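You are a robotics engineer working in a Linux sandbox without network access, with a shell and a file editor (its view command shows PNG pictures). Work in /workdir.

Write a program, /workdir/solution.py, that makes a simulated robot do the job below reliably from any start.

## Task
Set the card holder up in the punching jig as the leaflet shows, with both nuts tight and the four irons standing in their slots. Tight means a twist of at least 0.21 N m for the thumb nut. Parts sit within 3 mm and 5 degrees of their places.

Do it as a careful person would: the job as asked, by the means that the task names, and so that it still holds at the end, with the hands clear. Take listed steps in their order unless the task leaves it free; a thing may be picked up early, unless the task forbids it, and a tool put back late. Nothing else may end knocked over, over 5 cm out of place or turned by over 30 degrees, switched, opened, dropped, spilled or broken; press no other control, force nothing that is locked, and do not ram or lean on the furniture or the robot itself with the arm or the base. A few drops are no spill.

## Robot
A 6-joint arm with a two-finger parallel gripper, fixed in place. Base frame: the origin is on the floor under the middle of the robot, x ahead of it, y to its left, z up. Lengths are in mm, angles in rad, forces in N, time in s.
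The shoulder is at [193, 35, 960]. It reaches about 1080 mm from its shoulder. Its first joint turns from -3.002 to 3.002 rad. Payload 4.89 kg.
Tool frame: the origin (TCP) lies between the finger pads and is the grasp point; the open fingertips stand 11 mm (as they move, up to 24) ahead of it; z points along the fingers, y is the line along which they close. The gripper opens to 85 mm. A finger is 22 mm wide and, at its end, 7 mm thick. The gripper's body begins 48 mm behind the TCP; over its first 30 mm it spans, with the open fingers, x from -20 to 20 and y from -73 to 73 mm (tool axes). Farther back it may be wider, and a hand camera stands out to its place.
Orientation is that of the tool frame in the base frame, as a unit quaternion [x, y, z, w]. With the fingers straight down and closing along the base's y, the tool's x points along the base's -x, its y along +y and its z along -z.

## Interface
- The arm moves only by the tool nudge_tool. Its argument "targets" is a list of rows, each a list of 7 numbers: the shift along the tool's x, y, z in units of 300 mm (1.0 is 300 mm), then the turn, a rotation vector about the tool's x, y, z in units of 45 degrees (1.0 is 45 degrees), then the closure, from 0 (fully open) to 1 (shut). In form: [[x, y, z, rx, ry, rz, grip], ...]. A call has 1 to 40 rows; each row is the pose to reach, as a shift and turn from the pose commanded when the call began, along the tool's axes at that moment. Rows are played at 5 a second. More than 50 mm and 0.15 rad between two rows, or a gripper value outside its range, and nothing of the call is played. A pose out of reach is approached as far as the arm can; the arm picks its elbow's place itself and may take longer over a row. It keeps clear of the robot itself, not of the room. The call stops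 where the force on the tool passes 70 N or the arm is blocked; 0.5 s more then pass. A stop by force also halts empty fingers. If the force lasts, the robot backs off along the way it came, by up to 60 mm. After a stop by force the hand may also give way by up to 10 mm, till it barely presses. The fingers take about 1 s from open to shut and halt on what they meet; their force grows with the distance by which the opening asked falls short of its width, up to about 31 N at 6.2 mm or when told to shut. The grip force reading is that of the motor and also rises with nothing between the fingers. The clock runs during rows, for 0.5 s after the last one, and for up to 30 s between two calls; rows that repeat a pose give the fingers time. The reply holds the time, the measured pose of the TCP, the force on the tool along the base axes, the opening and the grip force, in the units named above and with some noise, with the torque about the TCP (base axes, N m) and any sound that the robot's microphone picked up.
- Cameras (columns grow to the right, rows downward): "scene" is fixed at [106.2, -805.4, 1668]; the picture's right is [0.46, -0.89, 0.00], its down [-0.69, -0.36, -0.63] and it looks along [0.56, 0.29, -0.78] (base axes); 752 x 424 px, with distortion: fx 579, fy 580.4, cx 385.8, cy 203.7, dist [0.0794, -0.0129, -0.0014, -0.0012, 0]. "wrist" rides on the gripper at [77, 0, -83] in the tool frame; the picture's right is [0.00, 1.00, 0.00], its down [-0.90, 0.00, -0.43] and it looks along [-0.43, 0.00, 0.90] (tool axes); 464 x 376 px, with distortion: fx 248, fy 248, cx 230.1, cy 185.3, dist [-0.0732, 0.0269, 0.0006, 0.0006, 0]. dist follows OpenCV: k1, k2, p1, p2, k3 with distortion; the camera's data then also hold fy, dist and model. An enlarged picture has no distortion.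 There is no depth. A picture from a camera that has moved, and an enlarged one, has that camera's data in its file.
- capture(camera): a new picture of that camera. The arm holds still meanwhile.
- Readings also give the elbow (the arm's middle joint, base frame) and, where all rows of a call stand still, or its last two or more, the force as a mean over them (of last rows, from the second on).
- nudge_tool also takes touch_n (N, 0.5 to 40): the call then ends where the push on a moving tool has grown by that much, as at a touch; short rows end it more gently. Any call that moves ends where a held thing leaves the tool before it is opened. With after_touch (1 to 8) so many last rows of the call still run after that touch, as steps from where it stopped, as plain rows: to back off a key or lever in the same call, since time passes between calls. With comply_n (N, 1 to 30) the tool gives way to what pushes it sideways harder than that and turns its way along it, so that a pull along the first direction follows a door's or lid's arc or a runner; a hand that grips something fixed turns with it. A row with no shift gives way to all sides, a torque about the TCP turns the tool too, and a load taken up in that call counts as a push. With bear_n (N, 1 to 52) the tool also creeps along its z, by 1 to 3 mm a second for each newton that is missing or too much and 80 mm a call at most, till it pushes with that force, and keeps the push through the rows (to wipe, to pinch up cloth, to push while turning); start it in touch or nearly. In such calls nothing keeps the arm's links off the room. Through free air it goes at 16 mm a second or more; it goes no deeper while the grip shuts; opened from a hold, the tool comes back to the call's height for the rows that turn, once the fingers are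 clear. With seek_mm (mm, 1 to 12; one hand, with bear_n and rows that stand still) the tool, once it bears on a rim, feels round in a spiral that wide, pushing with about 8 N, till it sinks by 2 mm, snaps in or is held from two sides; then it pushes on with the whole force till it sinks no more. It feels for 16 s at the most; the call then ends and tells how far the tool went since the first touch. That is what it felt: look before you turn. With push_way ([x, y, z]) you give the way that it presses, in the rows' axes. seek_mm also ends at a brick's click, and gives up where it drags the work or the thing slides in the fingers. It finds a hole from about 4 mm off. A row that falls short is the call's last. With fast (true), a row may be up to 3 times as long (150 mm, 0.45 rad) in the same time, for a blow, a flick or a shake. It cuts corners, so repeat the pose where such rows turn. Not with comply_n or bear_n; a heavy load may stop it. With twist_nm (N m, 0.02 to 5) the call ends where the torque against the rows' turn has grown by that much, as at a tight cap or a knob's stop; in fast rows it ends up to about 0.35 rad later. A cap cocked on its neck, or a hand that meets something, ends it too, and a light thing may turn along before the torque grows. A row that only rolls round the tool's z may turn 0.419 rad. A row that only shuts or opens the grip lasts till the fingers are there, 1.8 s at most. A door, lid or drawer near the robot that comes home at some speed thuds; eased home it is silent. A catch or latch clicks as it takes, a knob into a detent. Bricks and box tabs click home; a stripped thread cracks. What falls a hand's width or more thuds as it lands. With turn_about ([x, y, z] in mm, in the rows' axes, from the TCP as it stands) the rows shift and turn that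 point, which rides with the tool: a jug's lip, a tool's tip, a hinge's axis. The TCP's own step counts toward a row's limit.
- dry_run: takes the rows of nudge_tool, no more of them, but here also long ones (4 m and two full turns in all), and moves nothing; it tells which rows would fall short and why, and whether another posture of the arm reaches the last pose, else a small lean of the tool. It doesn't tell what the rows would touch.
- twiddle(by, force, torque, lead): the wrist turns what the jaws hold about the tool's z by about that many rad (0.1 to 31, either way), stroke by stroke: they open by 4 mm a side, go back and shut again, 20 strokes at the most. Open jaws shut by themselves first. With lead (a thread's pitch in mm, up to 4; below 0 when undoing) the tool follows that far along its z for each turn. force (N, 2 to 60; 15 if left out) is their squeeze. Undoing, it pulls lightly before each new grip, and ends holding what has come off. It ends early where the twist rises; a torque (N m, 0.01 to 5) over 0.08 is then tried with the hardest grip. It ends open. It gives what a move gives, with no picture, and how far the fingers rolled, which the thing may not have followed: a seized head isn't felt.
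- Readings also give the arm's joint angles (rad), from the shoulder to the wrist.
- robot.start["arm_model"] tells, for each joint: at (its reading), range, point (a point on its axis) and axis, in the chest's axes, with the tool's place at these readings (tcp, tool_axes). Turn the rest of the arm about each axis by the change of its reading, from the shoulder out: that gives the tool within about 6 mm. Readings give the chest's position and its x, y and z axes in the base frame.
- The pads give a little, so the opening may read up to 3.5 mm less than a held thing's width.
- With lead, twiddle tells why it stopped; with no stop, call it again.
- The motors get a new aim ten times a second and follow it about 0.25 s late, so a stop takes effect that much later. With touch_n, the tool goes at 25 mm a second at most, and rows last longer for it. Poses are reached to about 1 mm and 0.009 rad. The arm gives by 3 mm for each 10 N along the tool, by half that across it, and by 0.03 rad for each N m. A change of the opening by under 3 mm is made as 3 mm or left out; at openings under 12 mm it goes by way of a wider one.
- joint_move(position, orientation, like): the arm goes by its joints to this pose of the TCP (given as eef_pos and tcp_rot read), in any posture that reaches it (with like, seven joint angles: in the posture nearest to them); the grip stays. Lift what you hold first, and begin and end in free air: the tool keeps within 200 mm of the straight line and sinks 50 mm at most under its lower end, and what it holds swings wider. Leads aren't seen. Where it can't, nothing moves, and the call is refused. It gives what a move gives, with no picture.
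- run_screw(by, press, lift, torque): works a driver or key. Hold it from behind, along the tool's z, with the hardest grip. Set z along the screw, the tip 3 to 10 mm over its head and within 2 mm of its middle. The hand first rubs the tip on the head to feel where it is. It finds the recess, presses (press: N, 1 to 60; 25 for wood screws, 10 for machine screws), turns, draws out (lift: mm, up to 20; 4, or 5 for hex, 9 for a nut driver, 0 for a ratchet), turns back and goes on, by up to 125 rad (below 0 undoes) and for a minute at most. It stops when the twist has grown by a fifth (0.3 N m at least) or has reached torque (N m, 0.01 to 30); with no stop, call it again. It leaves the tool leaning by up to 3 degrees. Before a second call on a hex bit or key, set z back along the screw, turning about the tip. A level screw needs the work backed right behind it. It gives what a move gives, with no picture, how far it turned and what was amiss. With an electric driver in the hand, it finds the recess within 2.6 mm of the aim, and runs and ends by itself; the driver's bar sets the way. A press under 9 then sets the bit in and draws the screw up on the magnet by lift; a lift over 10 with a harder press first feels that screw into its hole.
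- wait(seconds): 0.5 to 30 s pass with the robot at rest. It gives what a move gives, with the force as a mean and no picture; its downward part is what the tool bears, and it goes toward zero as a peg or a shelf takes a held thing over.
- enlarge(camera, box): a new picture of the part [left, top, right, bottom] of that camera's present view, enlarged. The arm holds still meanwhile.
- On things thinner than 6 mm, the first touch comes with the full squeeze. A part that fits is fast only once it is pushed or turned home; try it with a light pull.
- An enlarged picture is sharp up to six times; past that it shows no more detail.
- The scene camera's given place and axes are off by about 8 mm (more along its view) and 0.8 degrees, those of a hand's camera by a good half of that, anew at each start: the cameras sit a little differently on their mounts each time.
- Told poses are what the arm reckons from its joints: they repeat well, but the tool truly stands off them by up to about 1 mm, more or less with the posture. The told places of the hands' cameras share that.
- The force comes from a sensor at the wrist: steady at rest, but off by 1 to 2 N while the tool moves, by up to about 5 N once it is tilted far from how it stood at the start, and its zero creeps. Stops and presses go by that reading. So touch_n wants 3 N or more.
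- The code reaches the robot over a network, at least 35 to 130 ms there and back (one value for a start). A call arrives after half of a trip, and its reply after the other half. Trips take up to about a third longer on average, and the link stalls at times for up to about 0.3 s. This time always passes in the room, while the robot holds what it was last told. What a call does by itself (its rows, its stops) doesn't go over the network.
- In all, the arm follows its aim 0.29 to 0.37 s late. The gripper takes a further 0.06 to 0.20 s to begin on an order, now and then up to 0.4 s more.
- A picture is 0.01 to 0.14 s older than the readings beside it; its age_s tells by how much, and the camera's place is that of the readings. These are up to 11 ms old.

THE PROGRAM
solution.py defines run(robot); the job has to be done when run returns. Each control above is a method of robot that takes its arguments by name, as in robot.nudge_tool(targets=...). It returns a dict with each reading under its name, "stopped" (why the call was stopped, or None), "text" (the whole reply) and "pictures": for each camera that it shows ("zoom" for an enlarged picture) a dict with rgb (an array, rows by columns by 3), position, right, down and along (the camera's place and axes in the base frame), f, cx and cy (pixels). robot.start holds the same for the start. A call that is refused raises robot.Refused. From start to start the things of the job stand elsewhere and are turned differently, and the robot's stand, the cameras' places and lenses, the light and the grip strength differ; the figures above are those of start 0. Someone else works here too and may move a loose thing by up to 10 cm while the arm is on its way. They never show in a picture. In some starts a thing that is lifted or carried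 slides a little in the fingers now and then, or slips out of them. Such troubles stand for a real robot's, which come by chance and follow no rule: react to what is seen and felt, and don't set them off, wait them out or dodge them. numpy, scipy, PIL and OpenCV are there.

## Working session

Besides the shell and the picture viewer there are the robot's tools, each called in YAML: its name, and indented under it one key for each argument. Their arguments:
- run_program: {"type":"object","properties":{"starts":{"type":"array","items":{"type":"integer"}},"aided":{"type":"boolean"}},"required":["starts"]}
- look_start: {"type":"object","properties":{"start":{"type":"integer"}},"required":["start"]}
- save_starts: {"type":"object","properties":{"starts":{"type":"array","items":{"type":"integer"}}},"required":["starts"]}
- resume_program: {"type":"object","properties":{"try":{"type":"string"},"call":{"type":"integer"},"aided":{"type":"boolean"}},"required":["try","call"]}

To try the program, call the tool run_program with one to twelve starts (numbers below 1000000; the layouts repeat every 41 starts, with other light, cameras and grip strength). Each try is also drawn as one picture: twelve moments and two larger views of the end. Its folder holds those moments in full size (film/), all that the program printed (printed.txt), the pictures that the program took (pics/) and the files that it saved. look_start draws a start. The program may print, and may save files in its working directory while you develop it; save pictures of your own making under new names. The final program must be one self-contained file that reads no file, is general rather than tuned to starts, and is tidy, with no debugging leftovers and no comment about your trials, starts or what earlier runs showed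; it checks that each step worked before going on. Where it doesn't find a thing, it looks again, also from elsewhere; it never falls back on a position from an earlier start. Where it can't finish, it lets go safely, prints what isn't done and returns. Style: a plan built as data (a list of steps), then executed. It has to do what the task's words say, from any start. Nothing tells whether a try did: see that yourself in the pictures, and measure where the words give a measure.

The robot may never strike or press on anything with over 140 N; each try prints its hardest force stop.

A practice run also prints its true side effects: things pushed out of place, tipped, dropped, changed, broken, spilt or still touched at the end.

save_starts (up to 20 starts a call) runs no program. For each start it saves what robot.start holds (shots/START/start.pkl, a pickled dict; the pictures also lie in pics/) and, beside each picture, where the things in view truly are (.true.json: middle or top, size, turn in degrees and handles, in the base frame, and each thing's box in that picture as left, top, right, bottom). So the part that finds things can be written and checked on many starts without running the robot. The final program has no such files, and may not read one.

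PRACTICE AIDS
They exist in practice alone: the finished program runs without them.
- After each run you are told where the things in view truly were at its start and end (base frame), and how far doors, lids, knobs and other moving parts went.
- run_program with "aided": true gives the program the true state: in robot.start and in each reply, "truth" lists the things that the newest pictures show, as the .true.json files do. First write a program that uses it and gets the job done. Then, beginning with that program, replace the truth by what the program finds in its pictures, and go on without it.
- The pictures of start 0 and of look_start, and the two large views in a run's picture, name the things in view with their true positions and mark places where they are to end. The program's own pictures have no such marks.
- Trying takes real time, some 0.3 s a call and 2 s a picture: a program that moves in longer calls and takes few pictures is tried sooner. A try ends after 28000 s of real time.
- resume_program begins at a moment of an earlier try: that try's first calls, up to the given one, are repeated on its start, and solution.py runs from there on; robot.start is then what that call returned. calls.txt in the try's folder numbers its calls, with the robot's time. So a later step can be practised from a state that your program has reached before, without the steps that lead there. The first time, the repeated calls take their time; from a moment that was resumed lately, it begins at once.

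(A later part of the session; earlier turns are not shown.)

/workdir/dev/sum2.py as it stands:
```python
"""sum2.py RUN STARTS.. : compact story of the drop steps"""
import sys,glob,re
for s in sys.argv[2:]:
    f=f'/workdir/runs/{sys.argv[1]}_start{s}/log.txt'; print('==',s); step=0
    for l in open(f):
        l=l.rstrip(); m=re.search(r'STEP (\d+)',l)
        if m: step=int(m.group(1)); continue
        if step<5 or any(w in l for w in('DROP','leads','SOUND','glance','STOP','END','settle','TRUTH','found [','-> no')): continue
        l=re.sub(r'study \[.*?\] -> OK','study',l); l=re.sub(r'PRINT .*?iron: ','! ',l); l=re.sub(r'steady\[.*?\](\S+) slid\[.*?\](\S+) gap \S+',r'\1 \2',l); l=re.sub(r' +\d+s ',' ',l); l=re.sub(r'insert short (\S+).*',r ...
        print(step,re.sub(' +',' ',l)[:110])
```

run_program:
  starts: [43,44,47,48,50,57]
  aided: true

```text
start 43: the program ran to its end; ended at 1120 s after 725 calls; force stops 0; side effects: none; picture: runs/032_start43/film.png
truly, at the start (base frame, mm): punching jig middle [630.0, -244.0, 775.0], turned -172.0 degrees; punching pad middle [606.0, 163.0, 760.0], turned -96.0 degrees; tan back panel middle [589.0, 39.0, 764.0], turned -100.0 degrees; brown pocket panel middle [572.0, -85.0, 764.0], turned -95.0 degrees; clear guide plate middle [610.0, -473.0, 779.0], turned -91.0 degrees; fibre washer middle [536.0, -426.0, 765.0], turned -91.0 degrees; fibre washer middle [535.0, -476.0, 765.0], turned -91.0 degrees; narrow stitching iron middle [529.0, -616.0, 807.0], turned -91.0 degrees; narrow stitching iron middle [530.0, -526.0, 807.0], turned -91.0 degrees; wide stitching iron middle [528.0, -661.0, 807.0], turned -91.0 degrees; wide stitching iron middle [529.0, -571.0, 807.0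], turned -91.0 degrees; thumb nut middle [613.0, -593.0, 770.0], turned -91.0 degrees; thumb nut middle [612.0, -653.0, 770.0], turned -91.0 degrees; leather tray middle [589.0, 39.0, 756.0], turned -98.0 degrees
truly, at the end (base frame, mm): punching jig middle [630.0, -244.0, 775.0], turned -173.0 degrees; punching pad middle [630.0, -244.0, 769.0], turned -172.0 degrees; tan back panel middle [630.0, -244.0, 775.0], turned 8.0 degrees; brown pocket panel middle [572.0, -85.0, 764.0], turned -95.0 degrees; clear guide plate middle [630.0, -243.0, 797.0], turned -173.0 degrees; fibre washer middle [535.0, -426.0, 765.0], turned -91.0 degrees; fibre washer middle [535.0, -476.0, 765.0], turned -91.0 degrees; narrow stitching iron middle [589.0, -267.0, 828.0], turned -82.0 degrees; narrow stitching iron middle [680.0, -256.0, 828.0], turned -83.0 degrees; wide stitching iron middle [610.0, -216.0, 828.0], turned -173.0 degrees; wide stitching iron middle [643.0, -214.0, 828.0], turned -173.0 degrees; thumb nut middle [612.0, -593.0, 770.0], turned -91.0 degrees; thumb nut middle [611.0, -653.0, 770.0], turned -91.0 degrees; leather tray middle [589.0, 39.0, 756.0], turned -98.0 degrees; iron tray middle [578.0, -542.0, 765.0], turned -91.0 degrees; leather card holder middle [956.0, -132.0, 751.0], turned -69.0 degrees
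stand the left narrow stitching iron: the arm stopped: INJECTED: the held thing left the tool
stand the left wide stitching iron: the arm stopped: INJECTED: the held thing left the tool
stand the left wide stitching iron: the wide stitching iron is not to be found
stand the left wide stitching iron: the wide stitching iron is not to be found
stand the right wide stitching iron: the arm stopped: INJECTED: the held thing left the tool

start 44: the program ran to its end; ended at 832 s after 525 calls; force stops 0; side effects: none; picture: runs/032_start44/film.png
truly, at the start (base frame, mm): punching jig middle [681.0, -378.0, 775.0], turned 28.0 degrees; punching pad middle [641.0, 63.0, 760.0], turned -79.0 degrees; tan back panel middle [660.0, -61.0, 764.0], turned -83.0 degrees; brown pocket panel middle [680.0, -184.0, 764.0], turned -78.0 degrees; clear guide plate middle [664.0, -574.0, 779.0], turned -95.0 degrees; fibre washer middle [593.0, -523.0, 765.0], turned -95.0 degrees; fibre washer middle [589.0, -573.0, 765.0], turned -95.0 degrees; narrow stitching iron middle [574.0, -712.0, 807.0], turned -95.0 degrees; narrow stitching iron middle [581.0, -623.0, 807.0], turned -95.0 degrees; wide stitching iron middle [570.0, -757.0, 807.0], turned -95.0 degrees; wide stitching iron middle [577.0, -668.0, 807.0], turned -95.0 degrees; thumb nut middle [659.0, -694.0, 770.0], turned -95.0 degrees; thumb nut middle [655.0, -754.0, 770.0], turned -95.0 degrees
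truly, at the end (base frame, mm): punching jig middle [681.0, -378.0, 775.0], turned 28.0 degrees; punching pad middle [681.0, -378.0, 769.0], turned 28.0 degrees; tan back panel middle [681.0, -378.0, 775.0], turned 28.0 degrees; brown pocket panel middle [688.0, -391.0, 777.0], turned 28.0 degrees; clear guide plate middle [681.0, -378.0, 798.0], turned 27.0 degrees; fibre washer middle [593.0, -523.0, 765.0], turned -95.0 degrees; fibre washer middle [589.0, -573.0, 765.0], turned -95.0 degrees; narrow stitching iron middle [713.0, -341.0, 828.0], turned -62.0 degrees; narrow stitching iron middle [634.0, -381.0, 828.0], turned -63.0 degrees; wide stitching iron middle [707.0, -393.0, 830.0], turned -153.0 degrees; wide stitching iron middle [679.0, -408.0, 830.0], turned -153.0 degrees; thumb nut middle [659.0, -694.0, 770.0], turned -95.0 degrees; thumb nut middle [655.0, -754.0, 770.0], turned -95.0 degrees; iron tray middle [629.0, -642.0, 765.0], turned -95.0 degrees; tape backing scrap middle [988.0, -451.0, 750.0], its own corners [[972.0, -449.0, 750.0], [973.0, -458.0, 750.0], [1002.0, -453.0, 750.0], [1000.0, -446.0, 750.0]], 100% lying open; pencil middle [1024.0, -438.0, 754.0], turned -176.0 degrees
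lay the punching pad: the arm stopped: stopped in row 5: the held thing left the tool; the commanded pose is now the measured one
stand the left narrow stitching iron: the narrow stitching iron has left the fingers
stand the left wide stitching iron: the arm stopped: INJECTED: the held thing left the tool
stand the left wide stitching iron: the arm stopped: stopped in row 5: the held thing left the tool; the commanded pose is now the measured one
stand the left wide stitching iron: the arm stopped: stopped in row 5: the held thing left the tool; the commanded pose is now the measured one
stand the right wide stitching iron: the arm stopped: INJECTED: the held thing left the tool

start 47: the program ran to its end; ended at 2372 s after 1454 calls; force stops 0; side effects: pricking iron tipped; pricking iron was pushed out of place; picture: runs/032_start47/film.png
truly, at the start (base frame, mm): punching jig middle [676.0, -224.0, 775.0], turned -99.0 degrees; punching pad middle [518.0, 205.0, 760.0], turned -87.0 degrees; tan back panel middle [520.0, 80.0, 764.0], turned -91.0 degrees; brown pocket panel middle [523.0, -45.0, 764.0], turned -86.0 degrees; clear guide plate middle [552.0, -411.0, 779.0], turned -89.0 degrees; fibre washer middle [476.0, -368.0, 765.0], turned -89.0 degrees; fibre washer middle [477.0, -418.0, 765.0], turned -89.0 degrees; narrow stitching iron middle [477.0, -558.0, 807.0], turned -89.0 degrees; narrow stitching iron middle [474.0, -468.0, 807.0], turned -89.0 degrees; wide stitching iron middle [478.0, -603.0, 807.0], turned -89.0 degrees; wide stitching iron middle [475.0, -513.0, 807.0], turned -89.0 degrees; thumb nut middle [560.0, -531.0, 770.0], turned -89.0 degrees; thumb nut middle [562.0, -591.0, 770.0], turned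 -89.0 degrees
truly, at the end (base frame, mm): punching jig middle [676.0, -224.0, 775.0], turned -99.0 degrees; punching pad middle [676.0, -224.0, 769.0], turned 81.0 degrees; tan back panel middle [676.0, -225.0, 775.0], turned -99.0 degrees; brown pocket panel middle [661.0, -221.0, 777.0], turned -99.0 degrees; clear guide plate middle [676.0, -224.0, 798.0], turned -99.0 degrees; fibre washer middle [475.0, -368.0, 765.0], turned -89.0 degrees; fibre washer middle [476.0, -418.0, 765.0], turned -89.0 degrees; narrow stitching iron middle [688.0, -273.0, 828.0], turned -9.0 degrees; narrow stitching iron middle [516.0, 204.0, 759.0], turned -179.0 degrees; wide stitching iron middle [617.0, -439.0, 760.0], turned -71.0 degrees; wide stitching iron middle [653.0, -205.0, 830.0], turned -99.0 degrees; thumb nut middle [558.0, -531.0, 770.0], turned -89.0 degrees; thumb nut middle [560.0, -591.0, 770.0], turned -89.0 degrees; four-prong pricking iron middle [712.0, -199.0, 786.0], turned -107.0 degrees; tape backing scrap middle [888.0, -301.0, 750.0], its own corners [[872.0, -299.0, 750.0], [873.0, -308.0, 750.0], [902.0, -303.0, 750.0], [900.0, -296.0, 750.0]], 100% lying open; pencil middle [924.0, -288.0, 754.0], turned -176.0 degrees
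stand the left narrow stitching iron: the arm stopped: INJECTED: the held thing left the tool
stand the left narrow stitching iron: the narrow stitching iron does not go onto its seat
stand the left narrow stitching iron: the narrow stitching iron does not go onto its seat
stand the left narrow stitching iron: the narrow stitching iron does not sit in its place
stand the left narrow stitching iron: the place is out of reach
stand the left narrow stitching iron: the fingers met something on their way down
stand the left narrow stitching iron: the fingers met something on their way down
stand the left narrow stitching iron: the fingers met something on their way down
stand the left wide stitching iron: the arm stopped: INJECTED: the held thing left the tool
stand the right wide stitching iron: the arm stopped: INJECTED: the held thing left the tool
stand the right wide stitching iron: the fingers met something on their way down
stand the right wide stitching iron: the fingers met something on their way down
stand the right wide stitching iron: the place is out of reach
stand the right wide stitching iron: the fingers missed the wide stitching iron
stand the right wide stitching iron: the fingers missed the wide stitching iron
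stand the right wide stitching iron: the fingers met something on their way down
stand the right wide stitching iron: the wide stitching iron is not to be found

start 48: the program ran to its end; ended at 875 s after 546 calls; force stops 0; side effects: none; picture: runs/032_start48/film.png
truly, at the start (base frame, mm): punching jig middle [670.0, -310.0, 775.0], turned -90.0 degrees; punching pad middle [571.0, 126.0, 760.0], turned -82.0 degrees; tan back panel middle [584.0, 2.0, 764.0], turned -86.0 degrees; brown pocket panel middle [597.0, -123.0, 764.0], turned -81.0 degrees; clear guide plate middle [611.0, -537.0, 779.0], turned -93.0 degrees; fibre washer middle [538.0, -488.0, 765.0], turned -93.0 degrees; fibre washer middle [536.0, -538.0, 765.0], turned -93.0 degrees; narrow stitching iron middle [523.0, -677.0, 807.0], turned -93.0 degrees; narrow stitching iron middle [529.0, -588.0, 807.0], turned -93.0 degrees; wide stitching iron middle [521.0, -722.0, 807.0], turned -93.0 degrees; wide stitching iron middle [526.0, -632.0, 807.0], turned -93.0 degrees; thumb nut middle [609.0, -657.0, 770.0], turned -93.0 degrees; thumb nut middle [605.0, -717.0, 770.0], turned -93.0 degrees; leather tray middle [584.0, 2.0, 756.0], turned -84.0 degrees
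truly, at the end (base frame, mm): punching jig middle [670.0, -310.0, 775.0], turned -90.0 degrees; punching pad middle [670.0, -310.0, 769.0], turned -90.0 degrees; tan back panel middle [671.0, -310.0, 775.0], turned -90.0 degrees; brown pocket panel middle [655.0, -310.0, 777.0], turned -89.0 degrees; clear guide plate middle [670.0, -310.0, 798.0], turned -90.0 degrees; fibre washer middle [538.0, -488.0, 765.0], turned -93.0 degrees; fibre washer middle [535.0, -538.0, 765.0], turned -93.0 degrees; narrow stitching iron middle [689.0, -357.0, 828.0], turned 0.0 degrees; narrow stitching iron middle [690.0, -267.0, 828.0], turned -180.0 degrees; wide stitching iron middle [643.0, -326.0, 830.0], turned -90.0 degrees; wide stitching iron middle [644.0, -294.0, 830.0], turned 90.0 degrees; thumb nut middle [608.0, -657.0, 770.0], turned -93.0 degrees; thumb nut middle [605.0, -717.0, 770.0], turned -93.0 degrees; iron tray middle [576.0, -605.0, 765.0], turned -93.0 degrees; tape backing scrap middle [938.0, -401.0, 750.0], its own corners [[922.0, -399.0, 750.0], [923.0, -408.0, 750.0], [952.0, -403.0, 750.0], [950.0, -396.0, 750.0]], 100% lying open; pencil middle [974.0, -388.0, 754.0], turned -176.0 degrees
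lay the clear guide plate: the arm stopped: stopped in row 2: the held thing left the tool; the commanded pose is now the measured one
stand the left narrow stitching iron: the arm stopped: INJECTED: the held thing left the tool
stand the left narrow stitching iron: the arm stopped: stopped in row 8: the held thing left the tool; the commanded pose is now the measured one
stand the left wide stitching iron: the arm stopped: INJECTED: the held thing left the tool
stand the right wide stitching iron: the arm stopped: INJECTED: the held thing left the tool

start 50: the program ran to its end; ended at 658 s after 436 calls; force stops 0; side effects: none; picture: runs/032_start50/film.png
truly, at the start (base frame, mm): punching jig middle [770.0, -310.0, 775.0], turned -90.0 degrees; punching pad middle [711.0, 135.0, 760.0], turned -80.0 degrees; tan back panel middle [728.0, 12.0, 764.0], turned -84.0 degrees; brown pocket panel middle [745.0, -112.0, 764.0], turned -79.0 degrees; clear guide plate middle [706.0, -492.0, 779.0], turned -89.0 degrees; fibre washer middle [630.0, -447.0, 765.0], turned -89.0 degrees; fibre washer middle [631.0, -497.0, 765.0], turned -89.0 degrees; narrow stitching iron middle [628.0, -638.0, 807.0], turned -89.0 degrees; narrow stitching iron middle [627.0, -548.0, 807.0], turned -89.0 degrees; wide stitching iron middle [629.0, -683.0, 807.0], turned -89.0 degrees; wide stitching iron middle [628.0, -593.0, 807.0], turned -89.0 degrees; thumb nut middle [712.0, -612.0, 770.0], turned -89.0 degrees; thumb nut middle [713.0, -672.0, 770.0], turned -89.0 degrees; leather tray middle [728.0, 12.0, 756.0], turned -82.0 degrees
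truly, at the end (base frame, mm): punching jig middle [770.0, -310.0, 775.0], turned -90.0 degrees; punching pad middle [770.0, -311.0, 769.0], turned -90.0 degrees; tan back panel middle [771.0, -310.0, 775.0], turned -90.0 degrees; brown pocket panel middle [755.0, -311.0, 777.0], turned -89.0 degrees; clear guide plate middle [770.0, -310.0, 798.0], turned -90.0 degrees; fibre washer middle [629.0, -448.0, 765.0], turned -90.0 degrees; fibre washer middle [629.0, -498.0, 765.0], turned -90.0 degrees; narrow stitching iron middle [789.0, -354.0, 828.0], turned 0.0 degrees; narrow stitching iron middle [789.0, -262.0, 828.0], turned 0.0 degrees; wide stitching iron middle [698.0, -660.0, 759.0], turned -81.0 degrees; wide stitching iron middle [740.0, -294.0, 830.0], turned -90.0 degrees; thumb nut middle [710.0, -612.0, 770.0], turned -89.0 degrees; thumb nut middle [711.0, -672.0, 770.0], turned -90.0 degrees; tape backing scrap middle [1038.0, -401.0, 750.0], its own corners [[1021.0, -400.0, 750.0], [1023.0, -408.0, 750.0], [1052.0, -403.0, 750.0], [1050.0, -396.0, 750.0]], 100% lying open; paper snippet middle [1029.0, -444.0, 750.0], turned -80.0 degrees; pencil middle [1074.0, -388.0, 754.0], turned -176.0 degrees
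stand the left narrow stitching iron: the arm stopped: INJECTED: the held thing left the tool
stand the left wide stitching iron: the arm stopped: INJECTED: the held thing left the tool
stand the right wide stitching iron: the arm stopped: INJECTED: the held thing left the tool
stand the right wide stitching iron: the place is out of reach
stand the right wide stitching iron: the place is out of reach
stand the right wide stitching iron: the arm stopped: it fell short
stand the right wide stitching iron: the arm stopped: it fell short
stand the right wide stitching iron: the arm stopped: it fell short
stand the right wide stitching iron: the arm stopped: it fell short
stand the right wide stitching iron: the arm stopped: it fell short

start 57: the program ran to its end; ended at 1680 s after 1062 calls; force stops 0; side effects: none; picture: runs/032_start57/film.png
truly, at the start (base frame, mm): punching jig middle [693.0, 325.0, 775.0], turned -45.0 degrees; punching pad middle [305.0, 593.0, 760.0], turned -43.0 degrees; tan back panel middle [394.0, 505.0, 764.0], turned -47.0 degrees; brown pocket panel middle [482.0, 417.0, 764.0], turned -42.0 degrees; clear guide plate middle [798.0, 140.0, 779.0], turned -48.0 degrees; fibre washer middle [712.0, 124.0, 765.0], turned -48.0 degrees; fibre washer middle [746.0, 86.0, 765.0], turned -48.0 degrees; narrow stitching iron middle [836.0, -21.0, 807.0], turned -48.0 degrees; narrow stitching iron middle [776.0, 46.0, 807.0], turned -48.0 degrees; wide stitching iron middle [866.0, -54.0, 807.0], turned -48.0 degrees; wide stitching iron middle [806.0, 13.0, 807.0], turned -48.0 degrees; thumb nut middle [882.0, 54.0, 770.0], turned -48.0 degrees; thumb nut middle [922.0, 9.0, 770.0], turned -48.0 degrees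; leather tray middle [394.0, 505.0, 756.0], turned -45.0 degrees
truly, at the end (base frame, mm): punching jig middle [693.0, 325.0, 775.0], turned -45.0 degrees; punching pad middle [693.0, 325.0, 769.0], turned 135.0 degrees; tan back panel middle [693.0, 326.0, 775.0], turned -45.0 degrees; brown pocket panel middle [683.0, 315.0, 777.0], turned -45.0 degrees; clear guide plate middle [693.0, 326.0, 798.0], turned -45.0 degrees; fibre washer middle [712.0, 124.0, 765.0], turned -48.0 degrees; fibre washer middle [745.0, 86.0, 765.0], turned -48.0 degrees; narrow stitching iron middle [738.0, 308.0, 828.0], turned 45.0 degrees; narrow stitching iron middle [676.0, 370.0, 828.0], turned -134.0 degrees; wide stitching iron middle [683.0, 293.0, 830.0], turned -45.0 degrees; wide stitching iron middle [663.0, 318.0, 830.0], turned -44.0 degrees; thumb nut middle [882.0, 54.0, 770.0], turned -48.0 degrees; thumb nut middle [922.0, 9.0, 770.0], turned -48.0 degrees; iron tray middle [822.0, 68.0, 765.0], turned -48.0 degrees; pencil middle [963.0, 485.0, 754.0], turned -131.0 degrees; leather card holder middle [805.0, 617.0, 751.0], turned -24.0 degrees
stand the left narrow stitching iron: the arm stopped: INJECTED: the held thing left the tool
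stand the left narrow stitching iron: the place is out of reach
stand the left narrow stitching iron: the place is out of reach
stand the left narrow stitching iron: the place is out of reach
stand the left narrow stitching iron: the fingers missed the narrow stitching iron
stand the left narrow stitching iron: the narrow stitching iron does not go onto its seat
stand the left wide stitching iron: the arm stopped: INJECTED: the held thing left the tool
stand the left wide stitching iron: the arm stopped: stopped in row 5: the held thing left the tool; the commanded pose is now the measured one
stand the right wide stitching iron: the arm stopped: INJECTED: the held thing left the tool
stand the right wide stitching iron: the wide stitching iron is not to be found
```

```bash
cd /workdir && for s in 43 44 47 48 50 57; do echo == $s; sed -n '/STEP 1 /,/STEP 13/p' runs/032_start$s/log.txt | grep -E "PRINT|study|NOT FOUND|glance|leads|STEP 13" | grep -v "> no" | sed -E 's/study \[[^]]*\] -> OK/study/; s/ +/ /g' | cut -c1-120; done
```

```text
== 43
 41 62s glance leather tray 0.02 [-16.7 18.3 0.0 y7.6 t0.0]
 44 67s NOT FOUND [604.9 162.5 764.7 y-97.9 t0.0] 1.00 T[1.1 0.5 0.3] y2 t0
 67 107s PRINT BELIEF SHIFT 80 4.6 -0.22
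 80 129s glance punching jig 0.02 [19.2 27.8 0.0 y-13.5 t0.0]
 85 136s glance punching jig 0.53 [-0.8 0.5 0.0 y-0.0 t0.0]
 92 148s PRINT BELIEF SHIFT 62 4.7 0.23
 96 153s glance leather tray 0.41 [-1.9 2.4 0.0 y-0.3 t0.0]
 99 158s NOT FOUND [572.0 -147.5 764.2 y-84.5 t0.0] 1.00 T[ 0. 62.5 0.8] y-10 t0
117 180s study [628.1 -228.6 776.5 y-172.3 t1.0] 0.49 T[-56.1 143.6 -11.5] y77 t0
117 180s study [628.1 -228.6 776.5 y-172.3 t1.0] 0.49 T[-56.1 143.6 -11.5] y77 t0
117 180s PRINT BELIEF SHIFT 65 4.4 -0.16
120 185s glance iron tray 0.09 [-26.4 13.7 0.0 y9.0 t0.0]
123 188s NOT FOUND [610.9 -471.3 785.3 y-91.7 t0.0] 0.77 T[-0.9 -1.7 -2.2] y1 t0
137 210s glance punching jig 0.34 [0.0 0.3 0.0 y-0.0 t0.0]
150 229s STEP 13 stand the left narrow stitching iron (real 186s)
== 44
 37 54s glance leather tray 0.07 [-9.5 20.1 0.0 y-5.4 t0.0]
 40 59s NOT FOUND [640.0 61.7 764.9 y-81.1 t0.0] 1.00 T[1. 1.3 0.1] y2 t0
 48 72s PRINT lay the punching pad: the arm stopped: stopped in row 5: the held thing left the tool; the commanded pose 
 56 83s study [645.5 65.0 765.7 y-77.5 t3.7] 0.62 T[ 0.2 -0.1 -0.8] y0 t0
 87 135s PRINT BELIEF SHIFT 67 1.6 0.12
103 161s glance punching jig 0.02 [2.1 -25.0 0.0 y-11.1 t0.0]
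110 171s glance punching jig 0.54 [0.7 2.6 0.0 y0.0 t0.0]
119 185s PRINT BELIEF SHIFT 80 5.1 0.02
123 190s NOT FOUND [708.9 -259.5 764.4 y-80.1 t0.0] 0.48 T[-28.9 75.5 0.6] y2 t0
135 200s leads 684,-182,t0 686,-203,t0
141 207s study [680.4 -184.2 765.8 y-77.8 t4.7] 0.67 T[-0.4 0.3 -0.8] y-0 t0
160 238s PRINT BELIEF SHIFT 45 2.3 -0.0
164 247s glance iron tray 0.07 [20.6 21.7 0.0 y-8.1 t0.0]
167 253s NOT FOUND [662.3 -574.3 785.5 y-94.9 t0.0] 0.49 T[ 1.7 0.3 -2.4] y-0 t0
181 276s glance punching jig 0.34 [0.6 -0.4 0.0 y-0.0 t0.0]
197 300s STEP 13 stand the left narrow stitching iron (real 249s)
== 47
 41 67s glance leather tray 0.17 [-24.1 -22.1 0.0 y-1.0 t0.0]
 44 72s NOT FOUND [515.9 203.4 764.8 y-88.7 t0.0] 0.98 T[2.1 1.6 0.2] y2 t0
 67 112s PRINT BELIEF SHIFT 48 5.6 0.29
 79 132s glance punching jig 0.05 [19.4 -19.4 0.0 y4.5 t0.0]
 86 143s glance punching jig 0.45 [-0.6 0.8 0.0 y-0.1 t0.0]
 94 155s PRINT BELIEF SHIFT 59 4.1 0.19
 99 160s NOT FOUND [490.0 -95.8 764.3 y-77.9 t0.0] 0.71 T[33. 50.8 0.7] y-8 t0
111 171s leads 526,-44,t0 528,-65,t0 442,-50,t0 440,38,t0 436,2,t0
117 178s study [523.2 -45.5 765.0 y-85.4 t3.4] 0.82 T[-0.1 0.5 -0. ] y-1 t0
138 212s PRINT BELIEF SHIFT 95 3.3 0.26
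141 218s glance iron tray 0.04 [-10.5 11.0 0.0 y-10.6 t0.0]
144 223s NOT FOUND [550.1 -411.4 785.4 y-88.4 t0.0] 0.73 T[ 1.9 0.4 -2.3] y-1 t0
158 244s glance punching jig 0.32 [0.3 0.4 0.0 y-0.1 t0.0]
167 258s STEP 13 stand the left narrow stitching iron (real 224s)
== 48
 38 62s glance leather tray 0.06 [-14.7 -19.3 0.0 y12.4 t0.0]
 41 66s NOT FOUND [571.9 125.6 765.3 y-84.2 t0.0] 0.98 T[-0.9 0.4 -0.3] y2 t0
 59 99s PRINT BELIEF SHIFT 59 1.1 0.28
 79 130s glance punching jig 0.05 [13.3 -32.5 0.0 y-16.0 t0.0]
 98 159s PRINT BELIEF SHIFT 88 4.0 -0.1
103 164s NOT FOUND [537.0 -187.3 764.8 y-90.1 t0.0] 0.43 T[60. 64.3 0.2] y9 t0
115 175s leads 600,-123,t0 604,-143,t0
121 181s study [598.7 -122.8 765.2 y-80.9 t2.9] 0.88 T[-1.7 -0.2 -0.2] y-0 t0
146 220s PRINT BELIEF SHIFT 60 1.4 0.06
149 226s glance iron tray 0.20 [2.3 -3.6 0.0 y-3.2 t0.0]
152 230s NOT FOUND [610.2 -536.8 785.9 y-93.5 t0.0] 0.82 T[ 0.8 -0.2 -2.8] y0 t0
162 245s PRINT lay the clear guide plate: the arm stopped: stopped in row 2: the held thing left the tool; the commanded
170 255s study [615.1 -537.3 785.8 y-93.3 t0.4] 0.91 T[-1.2 0.3 -2.7] y0 t0
184 276s glance punching jig 0.32 [-0.6 0.1 0.0 y-0.1 t0.0]
197 296s STEP 13 stand the left narrow stitching iron (real 247s)
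== 50
 37 55s glance leather tray 0.02 [16.3 -30.1 0.0 y-3.1 t0.0]
 40 59s NOT FOUND [710.7 134.4 764.9 y-82.2 t0.0] 0.94 T[0.3 0.6 0.1] y2 t0
 60 94s PRINT BELIEF SHIFT 78 3.8 0.22
 72 112s glance punching jig 0.07 [17.0 -28.9 0.0 y-12.0 t0.0]
 78 121s glance punching jig 0.33 [-1.0 0.1 0.0 y-0.3 t0.0]
 86 133s PRINT BELIEF SHIFT 84 0.5 0.07
 91 138s glance leather tray 0.30 [-2.5 0.5 0.0 y0.1 t0.0]
 94 142s NOT FOUND [817.2 -70.7 764.4 y-78.0 t0.0] 1.00 T[-72.2 -41.3 0.6] y-1 t0
106 152s leads 746,-113,t0 750,-133,t0
112 158s study [745.2 -112.7 764.5 y-78.9 t2.2] 0.94 T[-0.2 0.7 0.5] y-0 t0
137 196s PRINT BELIEF SHIFT 45 4.3 0.18
140 202s glance iron tray 0.07 [-12.4 19.5 0.0 y-10.5 t0.0]
143 206s NOT FOUND [704.3 -492.3 785.5 y-89.3 t0.0] 0.99 T[ 1.7 0.3 -2.4] y0 t0
158 226s glance punching jig 0.20 [0.6 0.1 0.0 y-0.1 t0.0]
168 241s STEP 13 stand the left narrow stitching iron (real 208s)
== 57
 41 66s glance leather tray 0.11 [8.8 32.1 0.0 y-8.5 t0.0]
 44 72s NOT FOUND [305.2 591.7 764.7 y-44.7 t0.0] 1.00 T[-0.2 1.3 0.3] y2 t0
 56 94s glance punching jig 0.30 [-0.2 -0.4 0.0 y0.0 t0.0]
 69 115s glance punching jig 0.31 [-0.2 -0.2 0.0 y0.1 t0.0]
 86 143s PRINT BELIEF SHIFT 60 3.4 0.12
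101 165s glance punching jig 0.01 [32.3 -0.7 0.0 y-7.0 t0.0]
110 180s glance punching jig 0.31 [-0.7 -0.6 0.0 y0.0 t0.0]
117 192s PRINT BELIEF SHIFT 75 4.3 0.25
122 197s NOT FOUND [451.2 348.4 764.2 y-30.4 t0.0] 0.44 T[30.8 68.6 0.8] y-12 t0
134 208s leads 485,417,t0 501,403,t0
139 213s study [483.5 417.0 764.8 y-41.6 t1.3] 1.00 T[-1.5 -0. 0.2] y-0 t0
159 246s PRINT BELIEF SHIFT 79 5.4 -0.26
162 251s glance iron tray 0.09 [10.1 -33.9 0.0 y-13.0 t0.0]
165 254s NOT FOUND [798.3 139.8 785.3 y-48.5 t0.0] 0.90 T[-0.3 0.2 -2.2] y0 t0
179 274s glance punching jig 0.28 [-0.0 0.6 0.0 y-0.0 t0.0]
188 289s STEP 13 stand the left narrow stitching iron (real 247s)
```

```bash
cd /workdir && python3 dev/sum2.py 032 43 47 50 57 | grep -vE " (held|short|placed) " | cut -c1-100
```

```text
== 43
13 174 study [651.4 -517.7 759.5 y-91.1 t94.9] 0.52 T[ 0.9 -1.3 -1. ] y0 t94
13 174 grasp unease 12.8 lean 0.45 wrist -0.8
13 174 grasp unease 3.3 lean 0.45 wrist -0.8
13 190 put down [613.0 214.4 759.9 y171.9 t90.2]
13 196 study [614.5 215.5 758.5 y172.6 t87.6] 0.71 T[-1.7 -0.5 2.7] y-1 t90
13 196 grasp unease 4.0 lean 0.75 wrist -0.9
13 235 PRINT BELIEF SHIFT 50 6.0 -0.08
15 355 ! the wide stitching iron is not to be found
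15 460 ! the wide stitching iron is not to be found
15 543 study [573.1 -291.9 780.2 y33.8 t69.1] 0.52 T[-1.4 -0.3 0.6] y-4 t78
15 543 study [573.1 -291.9 780.2 y33.8 t69.1] 0.52 T[-1.4 -0.3 0.6] y-4 t78
15 543 grasp unease 12.3 lean 0.60 wrist 0.2
15 543 grasp unease 5.5 lean 0.75 wrist 0.1
15 561 put down [598.3 110.8 760.8 y172.2 t89.8]
15 567 study [597.1 111.3 762.5 y171.1 t87.2] 0.47 T[-0.3 -2.1 -0.9] y1 t90
15 567 grasp unease 4.2 lean 0.75 wrist 1.3
16 677 study [693.8 -416.2 766.2 y-63.1 t85.8] 0.62 T[-0.1 -0.1 0.7] y0 t86
16 677 grasp unease 14.4 lean 1.05 wrist -0.7
16 677 grasp unease 4.9 lean 0.15 wrist -1.2
16 693 put down [612.8 215.1 758.5 y171.8 t90.0]
16 699 study [613.6 214.8 758.0 y171.9 t89.9] 0.62 T[-1.2 0.2 1.1] y0 t90
16 699 grasp unease 4.5 lean 1.05 wrist -0.7
== 47
13 258 study [1012.9 -220.4 750.1 y-127.0 t91.3] 0.59 T[-258. -179.2 2.7] y44 t90
13 258 grasp unease 31.5 lean 0.15 wrist -2.8
13 258 grasp unease 1.1 lean 0.30 wrist 0.3
13 274 put down [515.4 256.0 755.8 y1.2 t90.0]
13 286 study [515.6 255.2 761.1 y1.4 t85.2] 0.50 T[ 195.9 -570.9 -2.7] y-84 t90
13 286 study [515.6 255.2 761.1 y1.4 t85.2] 0.50 T[ 195.9 -570.9 -2.7] y-84 t90
13 286 grasp unease 3.9 lean 0.75 wrist -0.9
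13 419 ! the narrow stitching iron does not go onto its seat
13 428 put down [514.9 256.0 759.0 y-178.6 t90.0]
13 440 study [516.2 255.5 759.8 y-179.4 t88.9] 0.47 T[ 196.2 -571.1 -4.7] y-84 t90
13 440 study [516.2 255.5 759.8 y-179.4 t88.9] 0.47 T[ 196.2 -571.1 -4.7] y-84 t90
13 440 grasp unease 4.3 lean 0.75 wrist -0.9
13 574 ! the narrow stitching iron does not go onto its seat
13 640 ! the narrow stitching iron does not sit in its place
13 728 ! the place is out of reach
13 893 study [764.9 -363.0 754.4 y-82.9 t90.2] 0.59 T[ 0.2 1.5 -0.6] y-0 t90
13 893 grasp unease 14.9 lean 0.60 wrist -0.6
13 893 grasp unease 10.5 lean 0.00 wrist -0.8
13 897 ! the fingers met something on their way down
13 909 study [765.1 -362.8 754.5 y-82.9 t90.4] 0.71 T[ 0. 1.3 -0.9] y-0 t90
13 909 grasp unease 14.8 lean 0.60 wrist -0.6
13 909 grasp unease 11.5 lean 0.15 wrist -0.8
13 915 ! the fingers met something on their way down
13 927 study [765.5 -363.0 753.7 y-82.8 t90.2] 0.67 T[-0.4 1.6 0.1] y-0 t90
13 927 grasp unease 14.9 lean 0.60 wrist -0.6
13 927 grasp unease 11.6 lean 0.00 wrist -0.8
13 933 ! the fingers met something on their way down
13 935 PRINT FAILED STEP
13 936 PRINT BELIEF SHIFT 59 5.4 0.12
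14 936 grasp unease 8.4 lean 0.00 wrist 0.4
15 995 study [720.2 -341.8 753.0 y-88.1 t91.3] 0.66 T[ 0.3 1.5 -0.2] y0 t90
15 995 grasp unease 13.5 lean 0.75 wrist -0.4
15 995 grasp unease 9.9 lean 0.15 wrist -0.7
15 1012 put down [514.2 256.2 759.3 y-178.7 t89.9]
15 1018 study [514.0 254.9 760.8 y-177.8 t87.7] 0.46 T[-1. 1.5 0.3] y-1 t90
15 1018 grasp unease 3.9 lean 0.75 wrist -1.0
16 1096 study [766.7 -370.6 753.2 y40.9 t91.5] 0.46 T[-97.3 -65.4 5.5] y68 t97
16 1096 grasp unease 23.0 lean 0.45 wrist 2.5
16 1096 grasp unease 10.8 lean 0.15 wrist -0.8
16 1102 ! the fingers met something on their way down
16 1114 study [766.8 -370.4 752.5 y22.0 t96.2] 0.46 T[-97.7 -65.7 1.8] y87 t97
16 1114 grasp unease 23.9 lean 0.45 wrist -0.6
16 1114 grasp unease 11.3 lean 0.30 wrist -0.6
16 1120 ! the fingers met something on their way down
16 1155 ! the place is out of reach
16 1198 study [662.1 -375.8 759.7 y174.9 t93.8] 0.44 T[-97.5 -64.9 -3.2] y-66 t97
16 1198 study [662.1 -375.8 759.7 y174.9 t93.8] 0.44 T[-97.5 -64.9 -3.2] y-66 t97
16 1198 grasp unease 20.6 lean 0.60 wrist -0.8
16 1198 grasp unease 10.7 lean 0.15 wrist -0.8
16 1205 ! the fingers missed the wide stitching iron
16 1223 study [662.3 -375.8 758.9 y176.4 t95.3] 0.43 T[-97.5 -64.9 -3.7] y-67 t97
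16 1223 study [662.3 -375.8 758.9 y176.4 t95.3] 0.43 T[-97.5 -64.9 -3.7] y-67 t97
16 1223 grasp unease 20.8 lean 0.60 wrist -0.8
16 1223 grasp unease 10.7 lean 0.15 wrist -0.8
16 1230 ! the fingers missed the wide stitching iron
16 1263 study [766.6 -370.0 753.4 y17.5 t94.2] 0.47 T[-97.4 -65.7 2.7] y-89 t97
16 1263 grasp unease 23.2 lean 0.45 wrist 2.5
16 1263 grasp unease 10.9 lean 0.00 wrist -0.7
16 1282 put down [515.0 255.5 762.8 y-75.4 t90.3]
16 1288 study [519.8 261.1 754.5 y-89.1 t99.5] 0.53 T[ 135.6 -414.4 66.8] y-10 t3
16 1288 grasp unease 12.3 lean 0.90 wrist -0.7
16 1292 ! the fingers met something on their way down
16 1450 ! the wide stitching iron is not to be found
16 1452 PRINT FAILED STEP
== 50
13 193 study [789.6 -259.6 879.7 y0.1 t3.7] 1.00 T[-0.1 1. 1.2] y-0 t3
13 193 study [789.6 -259.6 879.7 y0.1 t3.7] 1.00 T[-0.1 1. 1.2] y-0 t3
13 193 PRINT BELIEF SHIFT 78 3.0 -0.18
15 266 study [826.7 -418.1 755.3 y-95.8 t96.0] 0.44 T[ 1.2 -0.2 -0.7] y1 t95
15 266 grasp unease 45.2 lean 0.15 wrist -0.5
15 266 grasp unease 12.3 lean 0.15 wrist -0.5
15 286 put down [717.6 82.4 760.0 y7.6 t89.9]
15 292 study [716.8 81.0 758.8 y7.2 t90.1] 0.62 T[-0.2 -0.1 0.2] y-0 t90
15 292 grasp unease 4.1 lean 0.75 wrist 1.0
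16 368 ! the place is out of reach
16 392 ! the place is out of reach
16 418 study [961.2 -500.3 756.4 y160.2 t91.3] 0.40 T[-273.6 202.9 72.4] y-70 t1
16 418 grasp unease 16.3 lean 1.05 wrist 2.6
16 418 grasp unease 16.1 lean 0.75 wrist 2.5
16 420 ! the arm stopped: it fell short
16 422 grasp unease 16.3 lean 1.05 wrist 2.6
16 422 grasp unease 16.1 lean 0.75 wrist 2.5
16 423 ! the arm stopped: it fell short
16 425 grasp unease 16.3 lean 1.05 wrist 2.6
16 425 grasp unease 16.1 lean 0.75 wrist 2.5
16 426 ! the arm stopped: it fell short
16 428 grasp unease 16.3 lean 1.05 wrist 2.6
16 428 grasp unease 16.1 lean 0.75 wrist 2.5
16 429 ! the arm stopped: it fell short
16 431 grasp unease 16.3 lean 1.05 wrist 2.6
16 431 grasp unease 16.1 lean 0.75 wrist 2.5
16 432 ! the arm stopped: it fell short
16 434 PRINT FAILED STEP
== 57
13 269 ! the place is out of reach
13 354 ! the place is out of reach
13 448 ! the place is out of reach
13 503 study [704.8 287.3 789.6 y-120.6 t75.6] 0.45 T[ 1.5 1.8 -3.5] y-87 t112
13 503 study [704.8 287.3 789.6 y-120.6 t75.6] 0.45 T[ 1.5 1.8 -3.5] y-87 t112
13 503 grasp unease 10.5 lean 0.45 wrist -0.8
13 503 grasp unease 7.7 lean 0.30 wrist -0.9
13 509 ! the fingers missed the narrow stitching iron
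13 539 study [664.5 200.4 753.8 y151.2 t111.7] 0.72 T[-0.9 -0.7 -0.2] y-1 t112
13 539 grasp unease 6.9 lean 0.60 wrist -1.1
13 539 grasp unease 0.9 lean 0.15 wrist -1.0
13 555 put down [342.5 555.0 764.7 y-134.9 t90.2]
13 561 study [344.4 554.9 759.8 y-134.6 t81.7] 0.51 T[-2.4 -2.3 6.7] y3 t90
13 561 grasp unease 3.9 lean 0.75 wrist 1.3
13 698 ! the narrow stitching iron does not go onto its seat
13 707 put down [268.5 630.1 761.3 y45.4 t90.0]
13 713 study [269.1 630.7 759.0 y46.6 t88.7] 0.55 T[-2.3 -0.6 1.2] y-1 t90
13 713 grasp unease 4.3 lean 0.75 wrist -1.0
13 740 PRINT BELIEF SHIFT 93 0.2 0.08
15 803 study [838.7 261.5 755.1 y-72.6 t89.8] 0.61 T[-0.6 0.2 -0.9] y-0 t90
15 803 grasp unease 12.9 lean 0.30 wrist -0.1
15 803 grasp unease 7.2 lean 0.30 wrist -0.1
15 820 put down [268.2 628.6 761.5 y45.3 t89.9]
15 826 study [269.5 628.0 761.3 y46.5 t87.9] 0.56 T[-1.6 0.1 -0.4] y-1 t90
15 826 grasp unease 3.9 lean 0.75 wrist -1.0
15 841 study [267.5 630.8 760.7 y47.4 t88.3] 0.54 T[-2.1 -0.2 -0.2] y-0 t90
15 841 grasp unease 4.0 lean 0.75 wrist -1.0
16 997 ! the wide stitching iron is not to be found
16 1011 study [896.6 168.9 771.6 y-48.1 t81.0] 0.39 T[-0.1 0.9 -0.4] y0 t81
16 1011 grasp unease 19.1 lean 0.30 wrist -0.6
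16 1011 grasp unease 6.5 lean 0.15 wrist -0.7
16 1028 put down [268.1 629.3 760.4 y-134.7 t90.1]
16 1034 study [270.1 629.9 756.4 y-134.9 t90.3] 0.58 T[-2.3 -0.8 2.3] y-0 t90
16 1034 grasp unease 4.4 lean 1.05 wrist -0.7
```

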